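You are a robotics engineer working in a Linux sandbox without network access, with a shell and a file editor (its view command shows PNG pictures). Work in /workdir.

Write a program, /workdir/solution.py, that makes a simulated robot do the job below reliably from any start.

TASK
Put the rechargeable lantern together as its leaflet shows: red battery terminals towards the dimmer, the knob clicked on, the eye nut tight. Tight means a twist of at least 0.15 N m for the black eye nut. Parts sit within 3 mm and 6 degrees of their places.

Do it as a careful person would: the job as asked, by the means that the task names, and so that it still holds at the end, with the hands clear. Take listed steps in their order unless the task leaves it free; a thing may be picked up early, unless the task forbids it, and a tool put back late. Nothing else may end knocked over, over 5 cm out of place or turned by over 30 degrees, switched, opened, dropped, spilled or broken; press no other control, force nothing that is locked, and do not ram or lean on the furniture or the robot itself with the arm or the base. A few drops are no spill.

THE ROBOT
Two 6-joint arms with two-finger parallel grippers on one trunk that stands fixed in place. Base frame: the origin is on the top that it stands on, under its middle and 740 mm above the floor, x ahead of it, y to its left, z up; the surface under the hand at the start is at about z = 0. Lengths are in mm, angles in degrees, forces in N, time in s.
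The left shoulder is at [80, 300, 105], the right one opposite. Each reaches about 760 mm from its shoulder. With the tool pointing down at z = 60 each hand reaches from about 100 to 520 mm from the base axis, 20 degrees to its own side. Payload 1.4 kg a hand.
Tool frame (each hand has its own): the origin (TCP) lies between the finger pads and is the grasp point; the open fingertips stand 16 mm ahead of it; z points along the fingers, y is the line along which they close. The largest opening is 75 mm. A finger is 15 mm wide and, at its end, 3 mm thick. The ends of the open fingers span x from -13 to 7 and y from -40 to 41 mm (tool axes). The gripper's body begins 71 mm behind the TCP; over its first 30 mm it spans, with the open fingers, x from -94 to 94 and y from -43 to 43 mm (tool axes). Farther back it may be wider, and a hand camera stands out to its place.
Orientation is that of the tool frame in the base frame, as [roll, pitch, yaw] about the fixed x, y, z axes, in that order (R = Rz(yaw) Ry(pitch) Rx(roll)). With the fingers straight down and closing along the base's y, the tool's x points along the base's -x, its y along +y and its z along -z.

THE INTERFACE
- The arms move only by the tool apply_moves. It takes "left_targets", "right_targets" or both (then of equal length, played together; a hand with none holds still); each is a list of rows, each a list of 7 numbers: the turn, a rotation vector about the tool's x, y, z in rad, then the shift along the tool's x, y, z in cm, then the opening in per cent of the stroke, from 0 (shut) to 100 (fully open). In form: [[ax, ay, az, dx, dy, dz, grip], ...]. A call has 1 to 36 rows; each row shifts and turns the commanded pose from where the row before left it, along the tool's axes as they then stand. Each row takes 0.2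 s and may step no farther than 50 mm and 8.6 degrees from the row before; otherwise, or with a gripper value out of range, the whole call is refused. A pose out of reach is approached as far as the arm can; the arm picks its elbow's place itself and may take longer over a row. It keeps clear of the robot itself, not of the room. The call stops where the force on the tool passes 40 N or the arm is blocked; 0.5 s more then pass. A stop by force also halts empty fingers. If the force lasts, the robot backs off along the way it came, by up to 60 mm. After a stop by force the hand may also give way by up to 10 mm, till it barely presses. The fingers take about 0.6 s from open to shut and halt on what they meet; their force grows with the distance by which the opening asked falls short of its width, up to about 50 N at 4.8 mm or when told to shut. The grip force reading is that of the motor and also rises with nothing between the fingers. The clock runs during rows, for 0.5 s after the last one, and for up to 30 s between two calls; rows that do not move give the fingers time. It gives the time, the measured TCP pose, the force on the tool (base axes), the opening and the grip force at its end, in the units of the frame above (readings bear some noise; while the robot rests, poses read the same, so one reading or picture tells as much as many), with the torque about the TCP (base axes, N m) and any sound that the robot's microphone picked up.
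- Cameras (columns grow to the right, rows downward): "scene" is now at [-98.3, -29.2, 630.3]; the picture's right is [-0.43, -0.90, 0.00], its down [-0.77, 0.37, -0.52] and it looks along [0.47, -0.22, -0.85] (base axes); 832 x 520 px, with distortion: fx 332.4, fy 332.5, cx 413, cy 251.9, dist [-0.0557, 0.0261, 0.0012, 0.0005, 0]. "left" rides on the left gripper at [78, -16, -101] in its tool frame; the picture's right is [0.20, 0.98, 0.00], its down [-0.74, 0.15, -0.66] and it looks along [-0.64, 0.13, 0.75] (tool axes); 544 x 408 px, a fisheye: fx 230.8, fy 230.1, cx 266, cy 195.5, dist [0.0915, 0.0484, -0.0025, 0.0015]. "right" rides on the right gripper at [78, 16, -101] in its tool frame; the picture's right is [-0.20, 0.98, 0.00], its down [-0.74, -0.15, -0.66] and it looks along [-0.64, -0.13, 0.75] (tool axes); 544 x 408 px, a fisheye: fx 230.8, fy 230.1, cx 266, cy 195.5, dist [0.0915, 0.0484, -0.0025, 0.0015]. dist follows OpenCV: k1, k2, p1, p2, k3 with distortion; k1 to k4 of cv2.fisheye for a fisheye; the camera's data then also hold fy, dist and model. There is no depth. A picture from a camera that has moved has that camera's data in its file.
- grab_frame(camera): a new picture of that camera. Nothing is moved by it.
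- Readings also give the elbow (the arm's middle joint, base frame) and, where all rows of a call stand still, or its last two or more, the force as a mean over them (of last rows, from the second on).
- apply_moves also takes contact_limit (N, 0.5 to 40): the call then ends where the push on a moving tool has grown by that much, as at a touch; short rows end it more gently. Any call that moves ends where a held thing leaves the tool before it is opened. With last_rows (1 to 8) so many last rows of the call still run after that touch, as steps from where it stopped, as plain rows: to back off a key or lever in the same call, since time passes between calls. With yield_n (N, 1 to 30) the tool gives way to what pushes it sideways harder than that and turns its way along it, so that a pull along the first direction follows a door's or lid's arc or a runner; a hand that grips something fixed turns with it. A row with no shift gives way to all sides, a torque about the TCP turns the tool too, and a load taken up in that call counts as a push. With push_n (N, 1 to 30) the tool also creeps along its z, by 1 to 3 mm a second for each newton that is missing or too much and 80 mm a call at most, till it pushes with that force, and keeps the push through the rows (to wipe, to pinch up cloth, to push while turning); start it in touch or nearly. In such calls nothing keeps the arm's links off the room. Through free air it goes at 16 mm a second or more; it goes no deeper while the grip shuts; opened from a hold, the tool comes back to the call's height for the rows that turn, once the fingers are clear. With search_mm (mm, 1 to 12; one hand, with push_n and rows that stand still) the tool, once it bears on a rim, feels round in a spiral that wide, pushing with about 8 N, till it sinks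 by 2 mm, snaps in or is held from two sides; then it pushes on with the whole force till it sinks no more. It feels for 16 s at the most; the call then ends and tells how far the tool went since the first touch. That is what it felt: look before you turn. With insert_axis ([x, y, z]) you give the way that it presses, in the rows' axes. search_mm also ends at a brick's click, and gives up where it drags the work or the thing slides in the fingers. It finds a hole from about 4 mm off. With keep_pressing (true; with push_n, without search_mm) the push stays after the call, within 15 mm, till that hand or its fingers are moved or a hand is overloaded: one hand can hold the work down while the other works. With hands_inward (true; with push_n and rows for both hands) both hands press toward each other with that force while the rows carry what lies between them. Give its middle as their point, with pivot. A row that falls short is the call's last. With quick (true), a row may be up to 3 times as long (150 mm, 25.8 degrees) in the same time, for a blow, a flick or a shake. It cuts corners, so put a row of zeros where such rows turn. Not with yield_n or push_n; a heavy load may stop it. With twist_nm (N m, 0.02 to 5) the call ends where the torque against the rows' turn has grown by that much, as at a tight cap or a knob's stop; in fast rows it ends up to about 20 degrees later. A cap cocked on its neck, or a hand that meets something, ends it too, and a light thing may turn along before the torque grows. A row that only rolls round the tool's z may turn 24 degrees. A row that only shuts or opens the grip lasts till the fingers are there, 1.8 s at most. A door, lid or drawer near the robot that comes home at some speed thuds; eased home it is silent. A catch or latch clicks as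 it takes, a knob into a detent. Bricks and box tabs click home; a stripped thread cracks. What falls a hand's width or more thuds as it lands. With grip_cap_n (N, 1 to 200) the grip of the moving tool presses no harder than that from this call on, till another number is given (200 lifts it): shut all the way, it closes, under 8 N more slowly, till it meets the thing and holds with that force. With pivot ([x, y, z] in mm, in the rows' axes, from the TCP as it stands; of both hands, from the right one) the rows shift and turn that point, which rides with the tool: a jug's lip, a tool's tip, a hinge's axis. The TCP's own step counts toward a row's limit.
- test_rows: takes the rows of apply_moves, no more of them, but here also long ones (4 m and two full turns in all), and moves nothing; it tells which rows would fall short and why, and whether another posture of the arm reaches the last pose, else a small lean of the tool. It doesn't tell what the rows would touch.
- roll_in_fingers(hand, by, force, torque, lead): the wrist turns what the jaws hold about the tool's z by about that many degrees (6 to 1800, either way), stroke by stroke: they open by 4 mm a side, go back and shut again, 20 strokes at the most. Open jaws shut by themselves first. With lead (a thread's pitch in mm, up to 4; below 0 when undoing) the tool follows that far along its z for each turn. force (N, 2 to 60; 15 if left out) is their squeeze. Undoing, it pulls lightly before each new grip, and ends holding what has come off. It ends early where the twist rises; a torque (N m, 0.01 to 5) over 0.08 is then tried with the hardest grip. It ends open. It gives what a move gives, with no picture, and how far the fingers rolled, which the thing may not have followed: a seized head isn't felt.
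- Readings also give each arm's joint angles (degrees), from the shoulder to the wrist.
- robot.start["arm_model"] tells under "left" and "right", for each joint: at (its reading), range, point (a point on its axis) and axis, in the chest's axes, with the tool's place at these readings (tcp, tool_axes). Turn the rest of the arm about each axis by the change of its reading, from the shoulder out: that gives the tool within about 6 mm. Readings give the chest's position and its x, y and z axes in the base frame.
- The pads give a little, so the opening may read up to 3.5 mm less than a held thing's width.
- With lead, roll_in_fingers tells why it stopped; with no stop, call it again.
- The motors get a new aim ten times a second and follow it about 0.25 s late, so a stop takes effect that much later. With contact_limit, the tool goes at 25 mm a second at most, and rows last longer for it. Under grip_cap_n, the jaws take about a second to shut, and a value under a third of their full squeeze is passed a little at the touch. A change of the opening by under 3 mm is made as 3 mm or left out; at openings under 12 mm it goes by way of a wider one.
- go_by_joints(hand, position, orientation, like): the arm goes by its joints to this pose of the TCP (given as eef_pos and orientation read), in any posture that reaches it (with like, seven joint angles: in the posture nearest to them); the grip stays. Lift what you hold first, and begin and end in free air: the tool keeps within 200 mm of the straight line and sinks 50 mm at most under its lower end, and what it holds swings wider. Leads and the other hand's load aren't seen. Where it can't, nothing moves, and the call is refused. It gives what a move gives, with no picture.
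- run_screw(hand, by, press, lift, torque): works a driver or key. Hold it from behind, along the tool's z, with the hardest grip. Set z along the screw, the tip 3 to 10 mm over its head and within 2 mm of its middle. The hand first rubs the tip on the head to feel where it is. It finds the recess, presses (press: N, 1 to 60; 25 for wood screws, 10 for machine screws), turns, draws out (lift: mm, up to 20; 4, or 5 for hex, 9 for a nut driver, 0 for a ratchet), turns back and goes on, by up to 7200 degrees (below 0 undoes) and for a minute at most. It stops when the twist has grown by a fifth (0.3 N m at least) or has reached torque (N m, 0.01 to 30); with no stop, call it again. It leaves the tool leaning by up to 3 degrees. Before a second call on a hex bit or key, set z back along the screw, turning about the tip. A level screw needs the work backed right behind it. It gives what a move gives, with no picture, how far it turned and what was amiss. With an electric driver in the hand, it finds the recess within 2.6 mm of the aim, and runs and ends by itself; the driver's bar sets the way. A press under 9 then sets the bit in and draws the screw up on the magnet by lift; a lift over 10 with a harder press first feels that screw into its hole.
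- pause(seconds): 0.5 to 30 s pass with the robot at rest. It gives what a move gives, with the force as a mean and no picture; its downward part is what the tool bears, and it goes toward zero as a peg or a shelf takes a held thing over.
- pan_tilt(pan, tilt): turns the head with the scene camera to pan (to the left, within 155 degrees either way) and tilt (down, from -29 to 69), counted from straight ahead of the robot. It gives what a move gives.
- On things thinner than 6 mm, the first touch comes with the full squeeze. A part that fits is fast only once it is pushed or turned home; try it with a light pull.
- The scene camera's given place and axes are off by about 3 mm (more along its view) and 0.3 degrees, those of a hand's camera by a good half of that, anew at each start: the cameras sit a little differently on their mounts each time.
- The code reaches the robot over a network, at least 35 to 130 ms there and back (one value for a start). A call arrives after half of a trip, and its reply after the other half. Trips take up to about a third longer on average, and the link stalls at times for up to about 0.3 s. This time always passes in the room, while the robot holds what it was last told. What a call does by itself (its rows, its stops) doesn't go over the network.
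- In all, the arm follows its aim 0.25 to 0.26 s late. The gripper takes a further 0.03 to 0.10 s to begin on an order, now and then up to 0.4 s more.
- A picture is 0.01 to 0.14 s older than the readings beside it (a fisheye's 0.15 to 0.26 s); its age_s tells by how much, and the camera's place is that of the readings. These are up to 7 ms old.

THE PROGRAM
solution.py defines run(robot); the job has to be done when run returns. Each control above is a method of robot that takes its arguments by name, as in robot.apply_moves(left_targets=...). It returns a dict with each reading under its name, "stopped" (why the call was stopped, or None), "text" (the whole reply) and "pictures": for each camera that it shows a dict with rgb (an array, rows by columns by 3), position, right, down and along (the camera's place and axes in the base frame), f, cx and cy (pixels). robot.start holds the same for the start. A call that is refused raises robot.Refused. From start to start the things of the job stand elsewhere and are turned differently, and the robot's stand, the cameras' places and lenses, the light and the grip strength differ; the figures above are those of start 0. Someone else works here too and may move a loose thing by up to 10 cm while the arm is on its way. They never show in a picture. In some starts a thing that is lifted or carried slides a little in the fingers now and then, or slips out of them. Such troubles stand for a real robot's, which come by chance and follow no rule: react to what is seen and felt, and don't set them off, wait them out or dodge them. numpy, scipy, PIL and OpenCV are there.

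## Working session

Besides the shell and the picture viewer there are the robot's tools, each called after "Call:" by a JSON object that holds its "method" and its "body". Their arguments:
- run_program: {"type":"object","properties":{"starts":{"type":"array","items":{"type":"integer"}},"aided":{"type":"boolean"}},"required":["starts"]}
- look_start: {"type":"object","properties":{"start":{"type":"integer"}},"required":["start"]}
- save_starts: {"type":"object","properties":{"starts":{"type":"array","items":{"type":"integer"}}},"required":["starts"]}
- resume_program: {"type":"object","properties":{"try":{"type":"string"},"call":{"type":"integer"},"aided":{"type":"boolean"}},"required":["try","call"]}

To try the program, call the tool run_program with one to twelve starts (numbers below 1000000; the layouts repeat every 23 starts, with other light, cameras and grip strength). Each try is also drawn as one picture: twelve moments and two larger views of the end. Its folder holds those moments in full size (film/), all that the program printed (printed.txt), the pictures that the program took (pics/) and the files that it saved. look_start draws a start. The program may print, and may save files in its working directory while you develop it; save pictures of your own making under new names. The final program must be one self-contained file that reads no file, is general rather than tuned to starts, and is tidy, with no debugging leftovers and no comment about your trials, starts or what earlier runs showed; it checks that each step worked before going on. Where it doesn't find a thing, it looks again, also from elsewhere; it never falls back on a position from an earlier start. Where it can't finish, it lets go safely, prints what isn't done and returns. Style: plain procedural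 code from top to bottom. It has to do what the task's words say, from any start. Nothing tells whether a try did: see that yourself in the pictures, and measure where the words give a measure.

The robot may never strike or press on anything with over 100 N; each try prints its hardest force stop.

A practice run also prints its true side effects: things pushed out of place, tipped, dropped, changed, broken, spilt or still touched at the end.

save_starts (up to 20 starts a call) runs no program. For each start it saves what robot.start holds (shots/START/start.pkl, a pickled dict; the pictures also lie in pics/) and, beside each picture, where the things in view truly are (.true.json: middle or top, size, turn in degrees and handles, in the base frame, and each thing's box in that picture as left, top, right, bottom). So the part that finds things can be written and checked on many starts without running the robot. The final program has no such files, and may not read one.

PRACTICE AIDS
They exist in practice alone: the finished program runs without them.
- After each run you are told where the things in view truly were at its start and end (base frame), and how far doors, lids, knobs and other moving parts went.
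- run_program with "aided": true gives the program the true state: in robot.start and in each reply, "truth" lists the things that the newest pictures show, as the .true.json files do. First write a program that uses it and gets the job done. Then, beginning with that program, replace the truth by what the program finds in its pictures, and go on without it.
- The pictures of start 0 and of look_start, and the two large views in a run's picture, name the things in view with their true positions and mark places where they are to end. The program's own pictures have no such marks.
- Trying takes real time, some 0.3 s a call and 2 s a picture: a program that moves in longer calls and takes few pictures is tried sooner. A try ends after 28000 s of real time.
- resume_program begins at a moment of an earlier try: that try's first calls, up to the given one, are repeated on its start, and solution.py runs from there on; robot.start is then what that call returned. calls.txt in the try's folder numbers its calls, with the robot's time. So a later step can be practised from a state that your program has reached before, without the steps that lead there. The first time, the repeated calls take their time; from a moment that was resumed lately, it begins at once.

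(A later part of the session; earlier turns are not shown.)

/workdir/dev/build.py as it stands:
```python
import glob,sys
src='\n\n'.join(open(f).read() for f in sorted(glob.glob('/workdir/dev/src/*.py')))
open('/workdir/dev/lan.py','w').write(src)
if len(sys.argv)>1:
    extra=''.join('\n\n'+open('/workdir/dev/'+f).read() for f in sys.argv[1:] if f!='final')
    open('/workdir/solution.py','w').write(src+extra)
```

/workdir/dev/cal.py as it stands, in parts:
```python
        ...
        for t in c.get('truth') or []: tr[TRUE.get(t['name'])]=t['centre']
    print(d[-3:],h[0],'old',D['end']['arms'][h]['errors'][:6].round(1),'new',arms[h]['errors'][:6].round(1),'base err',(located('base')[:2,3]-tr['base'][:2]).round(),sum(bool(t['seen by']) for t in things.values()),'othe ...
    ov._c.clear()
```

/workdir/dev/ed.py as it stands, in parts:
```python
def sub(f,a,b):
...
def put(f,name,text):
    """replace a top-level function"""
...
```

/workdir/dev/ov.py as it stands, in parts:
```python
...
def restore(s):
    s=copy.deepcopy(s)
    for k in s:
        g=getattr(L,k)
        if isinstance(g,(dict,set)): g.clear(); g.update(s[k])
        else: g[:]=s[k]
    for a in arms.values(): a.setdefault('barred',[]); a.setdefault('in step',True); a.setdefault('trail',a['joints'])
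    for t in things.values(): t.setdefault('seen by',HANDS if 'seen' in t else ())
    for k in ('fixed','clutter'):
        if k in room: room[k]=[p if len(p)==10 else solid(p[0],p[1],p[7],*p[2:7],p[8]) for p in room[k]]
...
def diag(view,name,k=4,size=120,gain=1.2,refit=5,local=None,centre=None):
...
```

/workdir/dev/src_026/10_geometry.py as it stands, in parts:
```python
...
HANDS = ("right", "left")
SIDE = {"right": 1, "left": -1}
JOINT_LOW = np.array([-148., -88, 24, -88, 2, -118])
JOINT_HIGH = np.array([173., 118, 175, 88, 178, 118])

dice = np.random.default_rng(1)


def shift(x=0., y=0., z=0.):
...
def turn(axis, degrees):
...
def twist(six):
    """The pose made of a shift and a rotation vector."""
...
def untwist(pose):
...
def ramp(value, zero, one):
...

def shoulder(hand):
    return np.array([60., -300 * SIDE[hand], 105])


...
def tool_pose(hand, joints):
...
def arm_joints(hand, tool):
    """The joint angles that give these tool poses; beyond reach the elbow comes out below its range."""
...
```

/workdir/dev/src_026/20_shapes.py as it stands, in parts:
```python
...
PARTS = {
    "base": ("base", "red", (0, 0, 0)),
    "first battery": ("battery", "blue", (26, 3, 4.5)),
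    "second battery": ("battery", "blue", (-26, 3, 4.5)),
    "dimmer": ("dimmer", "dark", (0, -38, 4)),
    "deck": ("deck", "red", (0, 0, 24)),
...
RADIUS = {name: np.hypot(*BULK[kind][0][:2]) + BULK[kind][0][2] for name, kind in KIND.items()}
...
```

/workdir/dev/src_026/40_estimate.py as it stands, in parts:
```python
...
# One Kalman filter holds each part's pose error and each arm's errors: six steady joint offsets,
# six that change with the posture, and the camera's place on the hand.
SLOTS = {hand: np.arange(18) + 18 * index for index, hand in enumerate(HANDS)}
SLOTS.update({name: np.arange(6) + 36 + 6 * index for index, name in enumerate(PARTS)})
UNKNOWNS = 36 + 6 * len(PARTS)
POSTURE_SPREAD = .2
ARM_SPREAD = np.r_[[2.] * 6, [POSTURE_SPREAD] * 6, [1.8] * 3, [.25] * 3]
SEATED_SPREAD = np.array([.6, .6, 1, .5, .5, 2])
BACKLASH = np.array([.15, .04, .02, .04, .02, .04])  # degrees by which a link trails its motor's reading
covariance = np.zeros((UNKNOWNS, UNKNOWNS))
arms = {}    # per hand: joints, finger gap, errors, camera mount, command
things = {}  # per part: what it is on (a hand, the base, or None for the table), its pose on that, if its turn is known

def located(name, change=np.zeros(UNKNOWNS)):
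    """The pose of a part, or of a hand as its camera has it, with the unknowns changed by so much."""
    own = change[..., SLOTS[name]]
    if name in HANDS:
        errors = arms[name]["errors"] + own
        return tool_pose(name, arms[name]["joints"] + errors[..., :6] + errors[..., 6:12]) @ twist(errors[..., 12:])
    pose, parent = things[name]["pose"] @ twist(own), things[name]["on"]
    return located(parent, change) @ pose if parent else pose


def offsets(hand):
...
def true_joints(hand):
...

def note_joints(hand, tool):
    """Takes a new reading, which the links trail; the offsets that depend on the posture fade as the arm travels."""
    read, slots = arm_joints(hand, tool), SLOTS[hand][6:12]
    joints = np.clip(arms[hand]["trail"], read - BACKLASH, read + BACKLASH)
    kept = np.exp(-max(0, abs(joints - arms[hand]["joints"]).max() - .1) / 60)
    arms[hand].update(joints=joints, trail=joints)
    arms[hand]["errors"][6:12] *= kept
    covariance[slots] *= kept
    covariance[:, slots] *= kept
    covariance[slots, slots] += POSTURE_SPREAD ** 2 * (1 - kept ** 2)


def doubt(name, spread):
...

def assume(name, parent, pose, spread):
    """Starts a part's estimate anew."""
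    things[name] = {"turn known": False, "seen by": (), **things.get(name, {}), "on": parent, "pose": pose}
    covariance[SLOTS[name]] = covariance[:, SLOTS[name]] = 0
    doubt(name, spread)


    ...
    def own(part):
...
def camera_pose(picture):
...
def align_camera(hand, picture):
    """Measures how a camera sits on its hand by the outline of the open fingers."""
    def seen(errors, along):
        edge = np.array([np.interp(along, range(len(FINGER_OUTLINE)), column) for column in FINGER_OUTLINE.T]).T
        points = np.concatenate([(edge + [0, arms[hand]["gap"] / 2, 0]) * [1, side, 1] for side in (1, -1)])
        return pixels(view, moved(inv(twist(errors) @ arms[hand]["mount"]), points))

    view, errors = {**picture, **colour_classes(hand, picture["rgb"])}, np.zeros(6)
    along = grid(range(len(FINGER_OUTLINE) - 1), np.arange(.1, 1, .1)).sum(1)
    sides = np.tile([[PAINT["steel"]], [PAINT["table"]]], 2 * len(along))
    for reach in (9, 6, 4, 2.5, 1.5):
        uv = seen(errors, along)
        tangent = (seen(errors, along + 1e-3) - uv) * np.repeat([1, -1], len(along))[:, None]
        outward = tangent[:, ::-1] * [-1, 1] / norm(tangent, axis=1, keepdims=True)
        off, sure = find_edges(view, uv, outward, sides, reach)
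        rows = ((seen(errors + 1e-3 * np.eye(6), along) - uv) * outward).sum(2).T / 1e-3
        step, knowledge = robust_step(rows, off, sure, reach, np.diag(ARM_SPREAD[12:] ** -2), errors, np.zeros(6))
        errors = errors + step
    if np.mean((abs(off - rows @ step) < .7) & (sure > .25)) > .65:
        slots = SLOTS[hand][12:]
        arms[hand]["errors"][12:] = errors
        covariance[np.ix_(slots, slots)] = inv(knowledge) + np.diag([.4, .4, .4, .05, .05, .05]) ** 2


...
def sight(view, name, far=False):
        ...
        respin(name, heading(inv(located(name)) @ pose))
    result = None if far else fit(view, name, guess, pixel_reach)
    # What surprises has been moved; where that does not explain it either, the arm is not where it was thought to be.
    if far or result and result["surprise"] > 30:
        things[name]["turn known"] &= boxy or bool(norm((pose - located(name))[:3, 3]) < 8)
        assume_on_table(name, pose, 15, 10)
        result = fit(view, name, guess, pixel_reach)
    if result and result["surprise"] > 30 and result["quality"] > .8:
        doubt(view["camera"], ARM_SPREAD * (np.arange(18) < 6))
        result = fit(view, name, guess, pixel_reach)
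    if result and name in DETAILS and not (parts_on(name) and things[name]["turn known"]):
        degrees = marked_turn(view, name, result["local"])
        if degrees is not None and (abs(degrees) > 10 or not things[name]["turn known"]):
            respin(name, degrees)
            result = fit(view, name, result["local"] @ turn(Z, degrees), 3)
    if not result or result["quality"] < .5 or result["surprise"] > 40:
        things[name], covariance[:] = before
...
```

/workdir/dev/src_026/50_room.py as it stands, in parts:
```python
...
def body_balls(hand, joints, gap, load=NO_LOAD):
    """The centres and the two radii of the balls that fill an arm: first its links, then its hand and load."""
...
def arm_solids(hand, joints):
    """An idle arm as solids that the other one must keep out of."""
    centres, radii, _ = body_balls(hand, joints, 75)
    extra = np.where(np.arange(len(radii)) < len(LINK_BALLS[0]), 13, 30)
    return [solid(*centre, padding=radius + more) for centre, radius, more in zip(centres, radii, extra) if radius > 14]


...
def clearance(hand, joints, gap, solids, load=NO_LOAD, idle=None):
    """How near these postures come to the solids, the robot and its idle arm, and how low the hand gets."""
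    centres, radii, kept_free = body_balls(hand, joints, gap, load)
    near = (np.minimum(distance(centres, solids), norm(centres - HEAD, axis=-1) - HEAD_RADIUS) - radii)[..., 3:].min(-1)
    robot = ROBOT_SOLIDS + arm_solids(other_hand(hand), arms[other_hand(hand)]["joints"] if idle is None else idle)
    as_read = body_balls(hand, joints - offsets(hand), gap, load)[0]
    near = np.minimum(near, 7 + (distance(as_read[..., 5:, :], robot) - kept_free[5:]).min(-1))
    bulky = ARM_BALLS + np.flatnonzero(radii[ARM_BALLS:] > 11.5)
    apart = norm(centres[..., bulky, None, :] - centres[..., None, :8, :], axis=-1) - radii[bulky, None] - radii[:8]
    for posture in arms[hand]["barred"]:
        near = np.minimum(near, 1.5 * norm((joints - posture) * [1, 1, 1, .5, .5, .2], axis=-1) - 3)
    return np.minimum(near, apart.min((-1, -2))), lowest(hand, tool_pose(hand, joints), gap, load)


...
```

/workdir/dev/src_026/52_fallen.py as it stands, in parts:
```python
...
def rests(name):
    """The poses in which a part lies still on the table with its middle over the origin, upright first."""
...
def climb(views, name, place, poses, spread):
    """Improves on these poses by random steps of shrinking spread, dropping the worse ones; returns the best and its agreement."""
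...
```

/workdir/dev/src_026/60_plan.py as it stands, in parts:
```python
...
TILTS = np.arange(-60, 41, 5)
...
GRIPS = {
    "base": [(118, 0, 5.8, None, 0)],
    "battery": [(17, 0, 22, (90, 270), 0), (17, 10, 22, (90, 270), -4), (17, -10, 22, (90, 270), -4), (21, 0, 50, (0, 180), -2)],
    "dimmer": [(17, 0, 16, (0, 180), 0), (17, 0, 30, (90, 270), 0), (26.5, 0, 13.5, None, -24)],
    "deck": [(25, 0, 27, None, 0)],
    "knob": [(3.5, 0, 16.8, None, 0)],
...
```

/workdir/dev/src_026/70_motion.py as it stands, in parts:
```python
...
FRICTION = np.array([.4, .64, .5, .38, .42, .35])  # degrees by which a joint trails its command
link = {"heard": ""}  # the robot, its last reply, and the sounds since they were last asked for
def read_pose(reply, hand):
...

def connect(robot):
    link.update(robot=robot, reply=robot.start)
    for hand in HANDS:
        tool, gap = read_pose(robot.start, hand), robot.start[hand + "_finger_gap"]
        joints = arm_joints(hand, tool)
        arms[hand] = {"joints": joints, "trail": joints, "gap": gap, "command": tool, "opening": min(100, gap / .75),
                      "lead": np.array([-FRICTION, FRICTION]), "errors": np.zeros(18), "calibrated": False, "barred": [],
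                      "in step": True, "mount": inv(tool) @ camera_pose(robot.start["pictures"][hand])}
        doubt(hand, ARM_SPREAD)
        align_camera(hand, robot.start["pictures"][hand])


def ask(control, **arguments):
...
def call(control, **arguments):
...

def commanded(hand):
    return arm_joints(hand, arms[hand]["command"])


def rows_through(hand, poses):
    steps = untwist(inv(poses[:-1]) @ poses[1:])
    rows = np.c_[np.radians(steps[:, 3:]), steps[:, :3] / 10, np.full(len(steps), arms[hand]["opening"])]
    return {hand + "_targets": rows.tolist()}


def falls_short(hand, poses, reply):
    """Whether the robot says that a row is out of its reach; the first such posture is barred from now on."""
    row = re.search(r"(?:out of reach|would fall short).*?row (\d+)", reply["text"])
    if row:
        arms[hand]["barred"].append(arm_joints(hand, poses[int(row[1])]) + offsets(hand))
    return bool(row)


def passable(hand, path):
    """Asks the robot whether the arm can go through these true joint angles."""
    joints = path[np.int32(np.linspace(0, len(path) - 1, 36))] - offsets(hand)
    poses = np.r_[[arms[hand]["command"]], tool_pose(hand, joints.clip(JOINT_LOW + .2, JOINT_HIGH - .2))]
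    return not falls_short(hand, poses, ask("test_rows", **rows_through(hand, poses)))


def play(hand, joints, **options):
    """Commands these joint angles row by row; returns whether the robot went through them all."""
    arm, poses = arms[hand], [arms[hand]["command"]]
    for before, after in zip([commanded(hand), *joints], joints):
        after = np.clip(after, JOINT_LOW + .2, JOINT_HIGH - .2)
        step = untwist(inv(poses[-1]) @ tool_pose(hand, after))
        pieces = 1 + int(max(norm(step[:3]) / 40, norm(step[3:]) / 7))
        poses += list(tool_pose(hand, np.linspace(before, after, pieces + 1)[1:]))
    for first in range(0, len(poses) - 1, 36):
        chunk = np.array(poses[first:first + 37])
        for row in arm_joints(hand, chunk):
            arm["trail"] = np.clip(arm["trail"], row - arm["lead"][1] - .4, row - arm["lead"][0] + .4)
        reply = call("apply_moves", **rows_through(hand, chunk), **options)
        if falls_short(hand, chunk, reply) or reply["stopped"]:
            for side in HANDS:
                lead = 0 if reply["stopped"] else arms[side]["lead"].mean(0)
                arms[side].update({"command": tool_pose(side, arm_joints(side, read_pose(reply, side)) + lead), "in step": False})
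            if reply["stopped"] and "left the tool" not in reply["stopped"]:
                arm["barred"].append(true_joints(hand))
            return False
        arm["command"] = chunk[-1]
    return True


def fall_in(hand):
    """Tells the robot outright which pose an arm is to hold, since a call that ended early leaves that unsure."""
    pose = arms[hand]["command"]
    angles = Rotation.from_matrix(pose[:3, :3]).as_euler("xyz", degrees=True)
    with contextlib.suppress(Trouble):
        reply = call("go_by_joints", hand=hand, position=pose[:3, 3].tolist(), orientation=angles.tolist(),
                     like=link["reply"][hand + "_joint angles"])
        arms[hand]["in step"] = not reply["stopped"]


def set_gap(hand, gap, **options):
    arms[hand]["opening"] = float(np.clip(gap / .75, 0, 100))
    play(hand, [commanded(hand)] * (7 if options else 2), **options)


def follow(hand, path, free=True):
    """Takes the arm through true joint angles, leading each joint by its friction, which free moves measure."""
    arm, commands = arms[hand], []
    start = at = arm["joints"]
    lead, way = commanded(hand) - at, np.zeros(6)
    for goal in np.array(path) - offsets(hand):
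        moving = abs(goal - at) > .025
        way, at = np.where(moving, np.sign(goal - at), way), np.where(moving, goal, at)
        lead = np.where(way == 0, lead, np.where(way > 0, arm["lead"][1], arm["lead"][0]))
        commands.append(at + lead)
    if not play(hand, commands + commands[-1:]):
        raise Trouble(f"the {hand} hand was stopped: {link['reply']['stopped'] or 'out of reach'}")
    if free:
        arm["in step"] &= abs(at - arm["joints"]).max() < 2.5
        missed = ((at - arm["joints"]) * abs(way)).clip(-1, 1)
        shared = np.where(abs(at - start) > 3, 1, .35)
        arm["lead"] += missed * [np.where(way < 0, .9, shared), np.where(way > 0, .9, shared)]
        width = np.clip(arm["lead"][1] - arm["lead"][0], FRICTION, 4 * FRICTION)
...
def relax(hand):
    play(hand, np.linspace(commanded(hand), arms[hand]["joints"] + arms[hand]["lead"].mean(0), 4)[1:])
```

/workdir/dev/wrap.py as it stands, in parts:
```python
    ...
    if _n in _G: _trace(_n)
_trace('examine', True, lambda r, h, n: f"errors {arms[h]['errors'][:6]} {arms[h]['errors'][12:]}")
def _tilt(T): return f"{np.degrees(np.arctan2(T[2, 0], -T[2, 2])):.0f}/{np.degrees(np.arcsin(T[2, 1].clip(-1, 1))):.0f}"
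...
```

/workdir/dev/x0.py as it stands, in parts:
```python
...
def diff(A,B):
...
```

```bash
cd /workdir/dev; cat > /tmp/e.py <<'EOF'
from ed import *
sub('10','''dice = np.random.default_rng(1)
''','''dice = np.random.default_rng(1)
arms = {hand: {"errors": np.zeros(21)} for hand in HANDS}  # later also its joints, finger gap, camera mount and command
''')
put('10','shoulder','''def footing(hand):
    """How far an arm as a whole stands from where its readings have it."""
    return arms[hand]["errors"][18:]


def shoulder(hand):
    return footing(hand) + [60, -300 * SIDE[hand], 105]''')
sub('40','''# six that change with the posture, and the camera's place on the hand.
SLOTS = {hand: np.arange(18) + 18 * index for index, hand in enumerate(HANDS)}
SLOTS.update({name: np.arange(6) + 36 + 6 * index for index, name in enumerate(PARTS)})
UNKNOWNS = 36 + 6 * len(PARTS)
POSTURE_SPREAD = .2
ARM_SPREAD = np.r_[[2.] * 6, [POSTURE_SPREAD] * 6, [1.8] * 3, [.25] * 3]
''','''# six that change with the posture, the camera's place on the hand, and the arm's footing.
SLOTS = {hand: np.arange(21) + 21 * index for index, hand in enumerate(HANDS)}
SLOTS.update({name: np.arange(6) + 42 + 6 * index for index, name in enumerate(PARTS)})
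UNKNOWNS = 42 + 6 * len(PARTS)
OFFSET_SPREAD, POSTURE_SPREAD, FOOTING_SPREAD = 2., .2, 2.
CAMERA_SPREAD = np.repeat([1.8, .25], 3)
MID_POSTURE = np.array([0., 4, 99, 78, 90, 0])
''')
sub('40','''arms = {}    # per hand: joints, finger gap, errors, camera mount, command
things = {}  #''','''things = {}  #''')
sub('40','''        return tool_pose(name, arms[name]["joints"] + errors[..., :6] + errors[..., 6:12]) @ twist(errors[..., 12:])
''','''        tool = tool_pose(name, arms[name]["joints"] + errors[..., :6] + errors[..., 6:12])
        return shift(own[..., 18], own[..., 19]) @ tool @ twist(errors[..., 12:18])
''')
sub('40','''def note_joints(hand, tool):''','''def read_joints(hand, tool):
    return arm_joints(hand, shift(*footing(hand)) @ tool)


def note_joints(hand, tool):''')
sub('40','read, slots = arm_joints(hand, tool), SLOTS','read, slots = read_joints(hand, tool), SLOTS')
sub('40','''def assume(name, parent''','''def doubt_offsets(hand):
    """Doubts an arm's joint offsets, and its footing with them: in mid posture the tool is about where it is read."""
    slope = (tool_pose(hand, MID_POSTURE + 1e-3 * np.eye(6)) - tool_pose(hand, MID_POSTURE))[:, :3, 3] / 1e-3
    ways = OFFSET_SPREAD * np.c_[np.eye(6), np.zeros((6, 12)), slope * [-1, -1, 0]]
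    covariance[np.ix_(SLOTS[hand], SLOTS[hand])] += ways.T @ ways


def assume(name, parent''')
sub('40','np.diag(ARM_SPREAD[12:] ** -2)','np.diag(CAMERA_SPREAD ** -2)')
sub('40','''SLOTS[hand][12:]
        arms[hand]["errors"][12:] = errors''','''SLOTS[hand][12:18]
        arms[hand]["errors"][12:18] = errors''')
sub('40','doubt(view["camera"], ARM_SPREAD * (np.arange(18) < 6))','doubt_offsets(view["camera"])')
sub('50','''    centres, radii, _ = body_balls(hand, joints, 75)
    extra =''','''    centres, radii, _ = body_balls(hand, joints, 75)
    centres -= footing(hand)
    extra =''')
sub('50','as_read = body_balls(hand, joints - offsets(hand), gap, load)[0]','as_read = body_balls(hand, joints - offsets(hand), gap, load)[0] - footing(hand)')
put('70','connect','''def connect(robot):
    link.update(robot=robot, reply=robot.start)
    for hand in HANDS:
        tool, gap = read_pose(robot.start, hand), robot.start[hand + "_finger_gap"]
        joints = read_joints(hand, tool)
        arms[hand].update({"joints": joints, "trail": joints, "command": joints, "gap": gap, "opening": min(100, gap / .75),
                           "lead": np.array([-FRICTION, FRICTION]), "calibrated": False, "in step": True, "barred": [],
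                           "mount": inv(tool) @ camera_pose(robot.start["pictures"][hand])})
        doubt(hand, np.r_[np.repeat([0, POSTURE_SPREAD], 6), CAMERA_SPREAD, FOOTING_SPREAD, FOOTING_SPREAD, 0])
        doubt_offsets(hand)
        align_camera(hand, robot.start["pictures"][hand])''')
put('70','commanded','')
put('70','rows_through','''def rows_through(hand, joints):
    poses = tool_pose(hand, joints)
    steps = untwist(inv(poses[:-1]) @ poses[1:])
    rows = np.c_[np.radians(steps[:, 3:]), steps[:, :3] / 10, np.full(len(steps), arms[hand]["opening"])]
    return {hand + "_targets": rows.tolist()}''')
sub('70','def falls_short(hand, poses, reply)','def falls_short(hand, joints, reply)')
sub('70','arm_joints(hand, poses[int(row[1])]) + offsets(hand)','joints[int(row[1])] + offsets(hand)')
sub('70','''    poses = np.r_[[arms[hand]["command"]], tool_pose(hand, joints.clip(JOINT_LOW + .2, JOINT_HIGH - .2))]
    return not falls_short(hand, poses, ask("test_rows", **rows_through(hand, poses)))''','''    joints = np.r_[[arms[hand]["command"]], joints.clip(JOINT_LOW + .2, JOINT_HIGH - .2)]
    return not falls_short(hand, joints, ask("test_rows", **rows_through(hand, joints)))''')
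put('70','play','''def play(hand, joints, **options):
    """Commands these joint angles row by row; returns whether the robot went through them all."""
    arm, path = arms[hand], [arms[hand]["command"]]
    for after in np.clip(joints, JOINT_LOW + .2, JOINT_HIGH - .2):
        step = untwist(inv(tool_pose(hand, path[-1])) @ tool_pose(hand, after))
        pieces = 1 + int(max(norm(step[:3]) / 40, norm(step[3:]) / 7))
        path += list(np.linspace(path[-1], after, pieces + 1)[1:])
    for first in range(0, len(path) - 1, 36):
        chunk = np.array(path[first:first + 37])
        for row in chunk:
            arm["trail"] = np.clip(arm["trail"], row - arm["lead"][1] - .4, row - arm["lead"][0] + .4)
        reply = call("apply_moves", **rows_through(hand, chunk), **options)
        if falls_short(hand, chunk, reply) or reply["stopped"]:
            for side in HANDS:
                lead = 0 if reply["stopped"] else arms[side]["lead"].mean(0)
                arms[side].update({"command": read_joints(side, read_pose(reply, side)) + lead, "in step": False})
            if reply["stopped"] and "left the tool" not in reply["stopped"]:
                arm["barred"].append(true_joints(hand))
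            return False
        arm["command"] = chunk[-1]
    return True''')
sub('70','    pose = arms[hand]["command"]\n','    pose = shift(*-footing(hand)) @ tool_pose(hand, arms[hand]["command"])\n')
sub('70','[commanded(hand)] * (7','[arms[hand]["command"]] * (7')
sub('70','commanded(hand) - at','arm["command"] - at')
sub('70','np.linspace(commanded(hand),','np.linspace(arms[hand]["command"],')
sub('ov.py','''    s=copy.deepcopy(s)
''','''    s=copy.deepcopy(s)
    if 'covariance' in s and len(s['covariance'])<UNKNOWNS:
        keep=np.r_[0:18,21:39,42:UNKNOWNS]; C=np.zeros((UNKNOWNS,UNKNOWNS)); C[np.ix_(keep,keep)]=s['covariance']; s['covariance']=C
        for a in s['arms'].values(): a['errors']=np.r_[a['errors'],0,0,0]; a['command']=a['joints']
''')
sub('cal.py',"tr={}\n","""tr={}
    for hh in HANDS:
        sl=SLOTS[hh][:6]; covariance[sl]=covariance[:,sl]=0; doubt_offsets(hh); doubt(hh,np.r_[np.zeros(18),2,2,0])
""")
sub('cal.py',"'base err'","arms[h]['errors'][18:20].round(),'base err'")
EOF
python3 /tmp/e.py 2>&1 || (cd /workdir/dev; PYTHONPATH=. python3 /tmp/e.py); grep -n "commanded" src/*.py wrap.py exp*.py; python3 build.py; python3 chk.py; time python3 cal.py
```

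```text
Traceback (most recent call last):
  File "/tmp/e.py", line 1, in <module>
    from ed import *
ModuleNotFoundError: No module named 'ed'
exp.py:5:    def show(t): _say(t, 'cmd-q', commanded(h) - arms[h]['joints'], 'gap', arms[h]['gap'])
exp.py:8:            play(h, np.linspace(commanded(h), q, 14)[1:]); play(h, [q]); show('tour')
exp.py:9:    play(h, np.linspace(commanded(h), A, 14)[1:]); set_gap(h, 30); tour()
exp.py:15:        play(h, [commanded(h)] * 2); show('still')
exp.py:19:    play(h, np.linspace(commanded(h), low, 14)[1:]); show('low')
exp.py:23:    play(h, np.linspace(commanded(h), A, 14)[1:]); tour()
unused: ['run']
lines 2458 long [1079, 1085, 1310, 1568, 1911, 2225]
104 r old [ 0.   0.2  0.3  1.6 -0.2 -2.4] new [ 0.2  0.5  0.1  1.3 -0.1 -2.4] [6. 0.] base err [-1. -0.] 7 other [0. 0. 0. 0. 0. 0.]
108 r old [-0.9 -0.1  0.4  0.9  1.  -0. ] new [-0.6  0.1  0.1  1.1  1.1 -0.2] [6. 5.] base err [5. 1.] 7 other [ 0.8 -1.4  1.4 -2.9  0.4  3.3]
112 r old [ 0.7 -0.1  0.1 -0.5  0.9  1.4] new [-0.   0.1 -0.2 -0.7  0.9  1.5] [-3.  1.] base err [ 1. -2.] 9 other [-0.8  0.9 -0.4  2.1  1.8 -2.1]
t47 r old [-1.1  0.1  0.3  1.5 -0.4 -1. ] new [ 0.4  0.1  0.3  1.2 -0.3 -0.9] [ 6. -4.] base err [-1. -0.] 8 other [-0.1  0.3  0.5 -0.6 -1.7 -1.8]
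103 r old [-1.1  0.7 -0.2  4.5 -1.5 -3.8] new [ 0.2  0.3  0.6  3.9 -1.6 -4.1] [19. -2.] base err [-0.  2.] 9 other [ 1.2 -1.3  2.1 -0.1  0.5  0.1]
108 r old [-1.2 -0.   0.4  1.   1.  -0.1] new [-0.4  0.1  0.2  1.1  1.1 -0.2] [5. 4.] base err [3. 1.] 7 other [ 1.6 -0.6  0.8 -2.8  0.8  3.8]
111 r old [ 0.6  0.7 -0.5 -0.5  0.8 -1.4] new [-0.1  0.4 -0.1 -0.7  0.8 -1.8] [-3.  4.] base err [2. 4.] 6 other [ 0.8  0.2 -0.1  0.   2.2 -4.4]
t47 r old [-1.2  0.3  0.2  1.4 -0.5 -1.1] new [-0.4  0.2  0.2  1.  -0.2 -1. ] [4. 1.] base err [ 1. -1.] 7 other [-0.1  0.1  0.7 -0.8 -1.7 -1.6]
109 r old [ 0.   0.5 -0.8 -1.  -1.  -1.6] new [ 0.3  0.7 -1.2 -0.6 -0.7 -1.6] [-7.  0.] base err [-0.  4.] 10 other [-0. -0. -0. -0. -0. -0.]
110 r old [-0.   0.4 -0.2  1.7  0.9  0.6] new [ 0.3  0.2 -0.   1.5  0.9  0.6] [8. 1.] base err [3. 1.] 8 other [0. 0. 0. 0. 0. 0.]
114 r old [-1.3  0.7  0.5  3.6  1.5  1.3] new [ 0.6 -0.   1.5  3.2  1.4  0.7] [19.  0.] base err [2. 1.] 9 other [ 1.2 -0.3  0.4 -0.7 -0.1  0.3]
115 r old [ 0.9 -0.1  0.2  0.2  1.4 -3.2] new [ 0.3  0.1  0.1  0.2  1.2 -3.2] [2. 5.] base err [0. 1.] 10 other [-0. -0. -0. -0. -0. -0.]
117 r old [-0.8  0.2  0.1  1.  -0.6 -4. ] new [-0.5 -0.   0.3  0.7 -0.8 -4.2] [4. 3.] base err [ 1. -0.] 7 other [ 1.6 -0.5  0.3 -1.6  0.6 -0.7]
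118 r old [-1.3  0.1  0.5  1.9 -0.8  3.3] new [ 0.2 -0.1  0.5  1.8 -0.9  3.1] [10. -6.] base err [-1.  1.] 8 other [ 3.3  0.5 -0.6 -3.7 -3.1  0.2]
119 l old [-1.1  0.2  0.5  0.1 -0.9  7.7] new [ 0.  -0.   0.5  0.  -1.   7.6] [2. 9.] base err [0. 0.] 7 other [ 0.9  0.4 -0.7 -0.7  2.3 -0.6]
120 r old [ 1.3  0.4 -0.3 -2.5  1.6 -1. ] new [-0.2  0.9 -1.2 -2.3  1.6 -1. ] [-14.   6.] base err [4. 4.] 7 other [-1.4  0.4 -0.1 -0.2 -0.9 -0.1]
121 r old [-8.1  0.2 -0.4 -1.6 -0.4 -3.4] new [-0.4  0.  -0.3 -1.6 -0.6 -3.7] [-8.  2.] base err [ 1. -1.] 7 other [-0. -0. -0. -0. -0. -0.]
122 r old [ 0.2  0.5 -0.   0.9  0.3 -0.3] new [-0.1  0.3  0.   0.8  0.7 -0.1] [4. 3.] base err [2. 1.] 4 other [-0.9  0.1  0.3  2.   0.1  1.2]
130 l old [ 0.3  0.7 -0.5 -1.2  1.   0.8] new [ 0.2  0.3  0.  -1.6  1.   0.4] [-6. -0.] base err [ 1. -1.] 7 other [ 0.1  0.3 -0.1 -1.2  0.2 -5.1]
real	0m33.307s
user	1m0.261s
sys	0m0.213s
```

```bash
cd /workdir/dev; export PYTHONPATH=.; cat > /tmp/e.py <<'EOF'
from ed import *
sub('40','''OFFSET_SPREAD, POSTURE_SPREAD, FOOTING_SPREAD = 2., .2, 2.
''','''OFFSET_SPREAD = np.array([.8, .8, 1, 2.5, 2, 3])
POSTURE_SPREAD, FOOTING_SPREAD = .2, 2.
''')
sub('40','ways = OFFSET_SPREAD * np.c_','ways = OFFSET_SPREAD[:, None] * np.c_')
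sub('wrap.py',"{arms[h]['errors'][12:]}","{arms[h]['errors'][12:].round(1)}")
EOF
python3 /tmp/e.py; python3 build.py; for n in $(python3 chk.py | tail -1 | tr -d '[],' | cut -d' ' -f4-); do sed -n ${n}p lan.py; done; python3 cal.py | cut -c1-6,45-125
```

```text
Traceback (most recent call last):
  File "/workdir/dev/chk.py", line 2, in <module>
    import lan
  File "/workdir/dev/lan.py", line 11, in <module>
    import cv2
ModuleNotFoundError: No module named 'cv2'
Traceback (most recent call last):
  File "/workdir/dev/cal.py", line 1, in <module>
    from ov import *
  File "/workdir/dev/ov.py", line 1, in <module>
    from util import *
  File "/workdir/dev/util.py", line 1, in <module>
    import lan as L, pickle, json, glob, numpy as np, cv2, time
  File "/workdir/dev/lan.py", line 11, in <module>
    import cv2
ModuleNotFoundError: No module named 'cv2'
```

```bash
cd /workdir/dev; for n in $(python3 chk.py | tail -1 | tr -d '[],' | cut -d' ' -f4-); do sed -n ${n}p lan.py; done; python3 cal.py | cut -c1-6,45-125
```

```text
    under = [part for part in ("base", "deck") if part != name and part in things and norm((located(part) - pose)[:2, 3]) < RADIUS[part]]
    lies = [climb(views, name, place, shift(*place[:2]) @ turn(Z, np.arange(0, 360, 15)) @ rest, [6, 6, 1, 0, 0, 12]) for rest in rests(name)]
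    return poses, [way[2] for way in GRIPS[kind]], allowed[:, None] - .12 * abs(TILTS + 5)[:, None] - ramp(abs(TILTS), 30, 60)[:, None] * 8
        return np.array([(piece.mean() * norm(np.diff(path, axis=0), axis=1).sum(), piece.max()) for piece, path in zip(pieces, paths)])
    """Looks round where a part was, three slanted views at a time; returns the last views and how the part lies in them, if it shows."""
    """One stroke clockwise, pressing so that the lantern stays; returns the twists on the way and their rise over the free strokes'."""
104 r w [ 0.2  0.5  0.1  1.3 -0.1 -2.4] [6. 1.] base err [-1.  0.] 7 other [0. 0. 0. 0.
108 r w [-0.4  0.1  0.1  1.1  1.1 -0.2] [6. 4.] base err [3. 1.] 7 other [ 0.8 -1.4  1.
112 r w [-0.1 -0.  -0.  -0.5  1.   1.5] [-2.  1.] base err [ 2. -2.] 9 other [-0.8  0.9
t47 r w [-0.3  0.2  0.2  1.3 -0.3 -1.1] [ 6. -0.] base err [-0. -0.] 8 other [-0.1  0.3
103 r w [ 0.1  0.3  0.6  3.9 -1.6 -4.1] [18. -2.] base err [-1.  2.] 9 other [ 1.2 -1.3
108 r w [-0.4  0.1  0.1  1.1  1.1 -0.2] [6. 5.] base err [4. 1.] 7 other [ 1.6 -0.6  0.
111 r w [-0.1  0.4 -0.1 -0.7  0.8 -1.9] [-3.  4.] base err [2. 4.] 6 other [ 0.8  0.2 -
t47 r w [-0.4  0.2  0.1  1.2 -0.3 -1. ] [5. 1.] base err [ 2. -0.] 7 other [-0.1  0.1  
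109 r w [ 0.2  0.6 -1.1 -0.7 -0.7 -1.6] [-7.  0.] base err [0. 4.] 10 other [-0. -0. -0
110 r w [ 0.1  0.2 -0.   1.5  0.9  0.6] [8. 2.] base err [4. 1.] 8 other [0. 0. 0. 0. 0
114 r w [ 0.3 -0.2  1.6  3.3  1.4  0.9] [20.  1.] base err [ 3. -0.] 9 other [ 1.2 -0.3
115 r w [ 0.1  0.1  0.1  0.2  1.2 -3.2] [2. 6.] base err [1. 2.] 10 other [-0. -0. -0. 
117 r w [-0.5 -0.   0.3  0.8 -0.8 -4.2] [4. 3.] base err [ 1. -0.] 7 other [ 1.6 -0.5  
118 r w [ 0.  -0.   0.4  1.8 -0.9  3.1] [10. -5.] base err [-0.  1.] 8 other [ 3.3  0.5
119 l w [-0.1 -0.   0.4  0.  -1.   7.7] [2. 9.] base err [1. 0.] 7 other [ 0.9  0.4 -0.
120 r w [-0.   0.7 -1.1 -2.4  1.6 -1. ] [-14.   6.] base err [4. 4.] 7 other [-1.4  0.4
121 r w [-0.2  0.  -0.2 -1.7 -0.6 -3.7] [-8.  2.] base err [ 2. -0.] 7 other [-0. -0. -
122 r w [-0.1  0.3  0.1  0.7  0.7 -0.1] [3. 3.] base err [2. 1.] 4 other [-0.9  0.1  0.
130 l w [ 0.1  0.3  0.  -1.6  1.   0.4] [-7. -1.] base err [ 1. -2.] 7 other [ 0.1  0.3
```

```bash
cd /workdir/dev; cat src/52_fallen.py; cat > e.py <<'EOF'
from ed import *
sub('60','''    return poses, [way[2] for way in GRIPS[kind]], allowed[:, None] - .12 * abs(TILTS + 5)[:, None] - ramp(abs(TILTS), 30, 60)[:, None] * 8
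''','''    slant = .12 * abs(TILTS + 5) + 8 * ramp(abs(TILTS), 30, 60)
    return poses, [way[2] for way in GRIPS[kind]], allowed[:, None] - slant[:, None]
''')
sub('60','''        return np.array([(piece.mean() * norm(np.diff(path, axis=0), axis=1).sum(), piece.max()) for piece, path in zip(pieces, paths)])
''','''        lengths = [norm(np.diff(path, axis=0), axis=1).sum() for path in paths]
        return np.array([(piece.mean() * length, piece.max()) for piece, length in zip(pieces, lengths)])
''')
sub('80','"""Looks round where a part was, three slanted views at a time; returns the last views and how the part lies in them, if it shows."""','"""Looks round where a part was, three slanted views at a time; returns the last ones and its lie, if it shows."""')
sub('85','''"""One stroke clockwise, pressing so that the lantern stays; returns the twists on the way and their rise over the free strokes'."""''','''"""One stroke clockwise, pressing so that the lantern stays; returns its twists and their rise over a free stroke's."""''')
sub('52','''    under = [part for part in ("base", "deck") if part != name and part in things and norm((located(part) - pose)[:2, 3]) < RADIUS[part]]''','''    under = [part for part in {"base", "deck"} & set(things) - {name} if norm((located(part) - pose)[:2, 3]) < RADIUS[part]]''')
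sub('52','''    lies = [climb(views, name, place, shift(*place[:2]) @ turn(Z, np.arange(0, 360, 15)) @ rest, [6, 6, 1, 0, 0, 12]) for rest in rests(name)]''','''    starts = shift(*place[:2]) @ turn(Z, np.arange(0, 360, 15))
    lies = [climb(views, name, place, starts @ rest, [6, 6, 1, 0, 0, 12]) for rest in rests(name)]''')
EOF
python3 e.py; python3 build.py wrap.py; python3 chk.py
```

```text
# ---------------------------------------------------------------- parts that have fallen

# The ways that a kind can lie on the table other than upright, as turns about its x and y.
FALLS = {"battery": [(0, 90), (0, -90), (90, 0), (-90, 0), (180, 0)], "dimmer": [(90, 0), (-90, 0), (0, 90), (0, -90)],
         "knob": [(0, 90), (0, 180)], "column": [(0, 90)], "globe": [(0, 90)], "nut": [(0, 90), (0, 128)],
         "hood": [(0, 180)], "deck": [(0, 180)]}
BRIGHT = ("red", "blue", "yellow", "table")  # the colour classes that no other one is taken for

fallen = set()  # the parts that may lie in any pose at all


def grounded(name, poses):
    """These poses, raised or lowered until the part just touches the table."""
    faces, paint = SHAPES[KIND[name]]
    return shift(z=-moved(poses, faces[paint != PAINT["eye"], 0])[..., Z].min(-1)) @ poses


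def rests(name):
    """The poses in which a part lies still on the table with its middle over the origin, upright first."""
    about_x, about_y = np.transpose([(0, 0)] + FALLS.get(KIND[name], []))
    return grounded(name, turn(X, about_x) @ turn(Y, about_y) @ shift(z=-HEIGHT[name] / 2))


def strewn(name, count):
    """Points all over a part, their normals scaled to add up to its outline, and their paints."""
    faces, paint = SHAPES[KIND[name]]
    areas = norm(normals(faces), axis=1) / 2
    face = np.searchsorted(np.cumsum(areas), (np.arange(count) + .5) / count * areas.sum())
    a, b, c, d = faces[face].transpose(1, 0, 2)
    u, v = np.outer([.7549, .5698], np.arange(count))[..., None] % 1
    near, far = a + u * (b - a), d + u * (c - d)
    normal = np.cross((1 - v) * (b - a) + v * (c - d), far - near) * 4 / count / areas[face, None]
    return near + v * (far - near), normal, paint[face]


def weigh_pixels(view, name):
    """Adds to a view how much each pixel speaks for or against each paint, given the other parts; and how far those are."""
    others = [posed(inv(view["pose"]) @ located(part), PLAIN[KIND[part]]) for part in things if part != name]
    half_x, half_y = room["half"] - 10
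    others += [posed(inv(view["pose"]) @ room["table"], block(0, 0, half_x, half_y, (0, -9), ("table", None, -9)))]
    others += [posed(inv(view["pose"]) @ pose, SHAPES["leaflet"]) for pose in room["leaflets"]]
    faces, paint = join(view["hand"], *others)
    face, view["depth"] = render(view, faces)
    known = np.append(paint, PAINT["blank"])[face]
    shiny = view["steel"] * (1 - view["black"])
    # Black and green take on the red of the base, and the column has yellow dots.
    shown = {**view, "steel": np.maximum(shiny, .35 * view["steel"]), "green": np.maximum(view["green"], .4 * view["table"]),
             "black": np.maximum(view["black"], .3 * view["red"] * ramp(view["image"].mean(2), 50, 35)),
             "white": np.maximum(view["white"], view["yellow"]), "hole": 3 * view["hole"], "blank": .33 + .67 * shiny}
    view["votes"] = {}
    for own in set(SHAPES[KIND[name]][1]):
        alike = (COLOUR == COLOUR[own]) | ~np.isin(COLOUR, BRIGHT) & (COLOUR[own] not in BRIGHT)
        explained = cv2.dilate(np.float32(alike[known]), np.ones((3, 3)))
        view["votes"][own] = np.minimum((shown[COLOUR[own]] - .35) / .65, 9 * (1 - explained)) * view["clear"]
    beyond = (face < 0) | (face >= len(faces) - len(room["leaflets"]) * len(SHAPES["leaflet"][0]))
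    view["on table"] = cv2.erode(np.float32(~beyond), np.ones((25, 25)))


def agreement(views, surface, poses, place):
    """How well a part at each of these poses near a place covers what the pictures show of it, up to about 1."""
    points, normal, paint = surface
    total = 0
    for view in views:
        local = inv(view["pose"]) @ poses
        at = moved(local, points)
        far, uv = norm(at, axis=-1), pixels(view, at)
        share = (normal @ np.swapaxes(local[:, :3, :3], 1, 2) * -at).sum(2).clip(0) / far ** 3
        share *= norm(place - view["pose"][:3, 3]) ** 2 * (far < sample(view["depth"], uv) + 4)
        for own in set(paint):
            total = total + (sample(view["votes"][own], uv[:, paint == own]) * share[:, paint == own]).sum(1)
    return total / len(views)


def likely_places(views, name, near):
    """The three places where the pictures agree best on a patch of a part's colours."""
    line = np.arange(-130, 131, 5)
    places = near * [1, 1, 0] + grid(line, line, np.arange(8, 190, 8))
    places = places[(table_margin(places) > 0) & (distance(places, room["fixed"]) > 0)]
    space = np.minimum(distance(places, obstacles(name)), places[:, Z] - 5)
    places = places[(space < HEIGHT[name] / 2 + 15) & ((space > -4) | (norm((places - middle("base"))[:, :2], axis=1) < 8))]
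    strength, found = 0, []
    for view in views:
        size = min(RADIUS[name], 25) * view["f"] / norm(near - view["pose"][:3, 3]) / 2
        patch = np.max([votes for own, votes in view["votes"].items() if COLOUR[own] not in ("hole", "blank")], 0)
        patch = patch.clip(0, 1) * view["on table"]
        patch = cv2.GaussianBlur(patch, (0, 0), size) - cv2.GaussianBlur(patch, (0, 0), 4 * size)
        strength = strength + sample(patch, pixels(view, moved(inv(view["pose"]), places))).clip(0) ** .7
    for _ in range(3):
        found.append(places[strength.argmax()])
        strength[norm(places - found[-1], axis=1) < max(30, RADIUS[name])] = -1
    return found


def climb(views, name, place, poses, spread):
    """Improves on these poses by random steps of shrinking spread, dropping the worse ones; returns the best and its agreement."""
    surface = strewn(name, 300)
    for scale in np.geomspace(1, .08, 16):
        centres = shift(*moved(poses, np.array([[0, 0, HEIGHT[name] / 2]]))[:, 0].T)
        steps = dice.normal(size=(max(8, 300 // len(poses)), len(poses), 6)) * spread * scale
        steps[0] = 0
        tried = centres @ twist(steps) @ inv(centres) @ poses
        scores = agreement(views, surface, tried.reshape(-1, 4, 4), place).reshape(len(steps), -1)
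        scores -= (grounded(name, tried) - tried)[..., Z, 3].clip(3) / 50
        better = np.argsort(-scores.max(0))[:max(2, len(poses) * 3 // 4)]
        poses = tried[scores.argmax(0)[better], better]
    centre = shift(z=HEIGHT[name] / 2)
    twins = poses[0] @ centre @ np.array([np.eye(4), turn(X, 180), turn(Y, 180), turn(Z, 180)]) @ inv(centre)
    twins = twins[(twins[:, Z, Z] > -.3) | (KIND[name] in ("battery", "knob")) | (twins[:, Z, Z] == poses[0, Z, Z])]
    scores = agreement(views, strewn(name, 4000), twins, place)
    return scores.max(), twins[scores.argmax()]


def on_table(name, pose):
    """Whether a part at this pose is too low, and too far from the base and the deck, to lie on anything else."""
    under = [part for part in ("base", "deck") if part != name and part in things and norm((located(part) - pose)[:2, 3]) < RADIUS[part]]
    return not under and (pose - grounded(name, pose))[Z, 3] < 9


def lie_of(views, name, place):
    """The pose in which a part lies at a place: still on the table, unless it leans on something."""
    lies = [climb(views, name, place, shift(*place[:2]) @ turn(Z, np.arange(0, 360, 15)) @ rest, [6, 6, 1, 0, 0, 12]) for rest in rests(name)]
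    lies = [(score, grounded(name, pose) if on_table(name, pose) else pose) for score, pose in lies]
    if distance(place, obstacles(name)) < np.hypot(RADIUS[name], HEIGHT[name] / 2):
        turns = np.r_[Rotation.random(200, 1).as_rotvec(degrees=True), grid([0], [0], range(0, 360, 20))]
        tumbled = shift(*place) @ twist(np.c_[0 * turns, turns]) @ shift(z=-HEIGHT[name] / 2)
        score, pose = climb(views, name, place, tumbled, [5, 5, 5, 15, 15, 15])
        lies.append((.92 * score, pose))
    return max(lies, key=lambda lie: lie[0])[1]
unused: ['run']
lines 2462 long []
```

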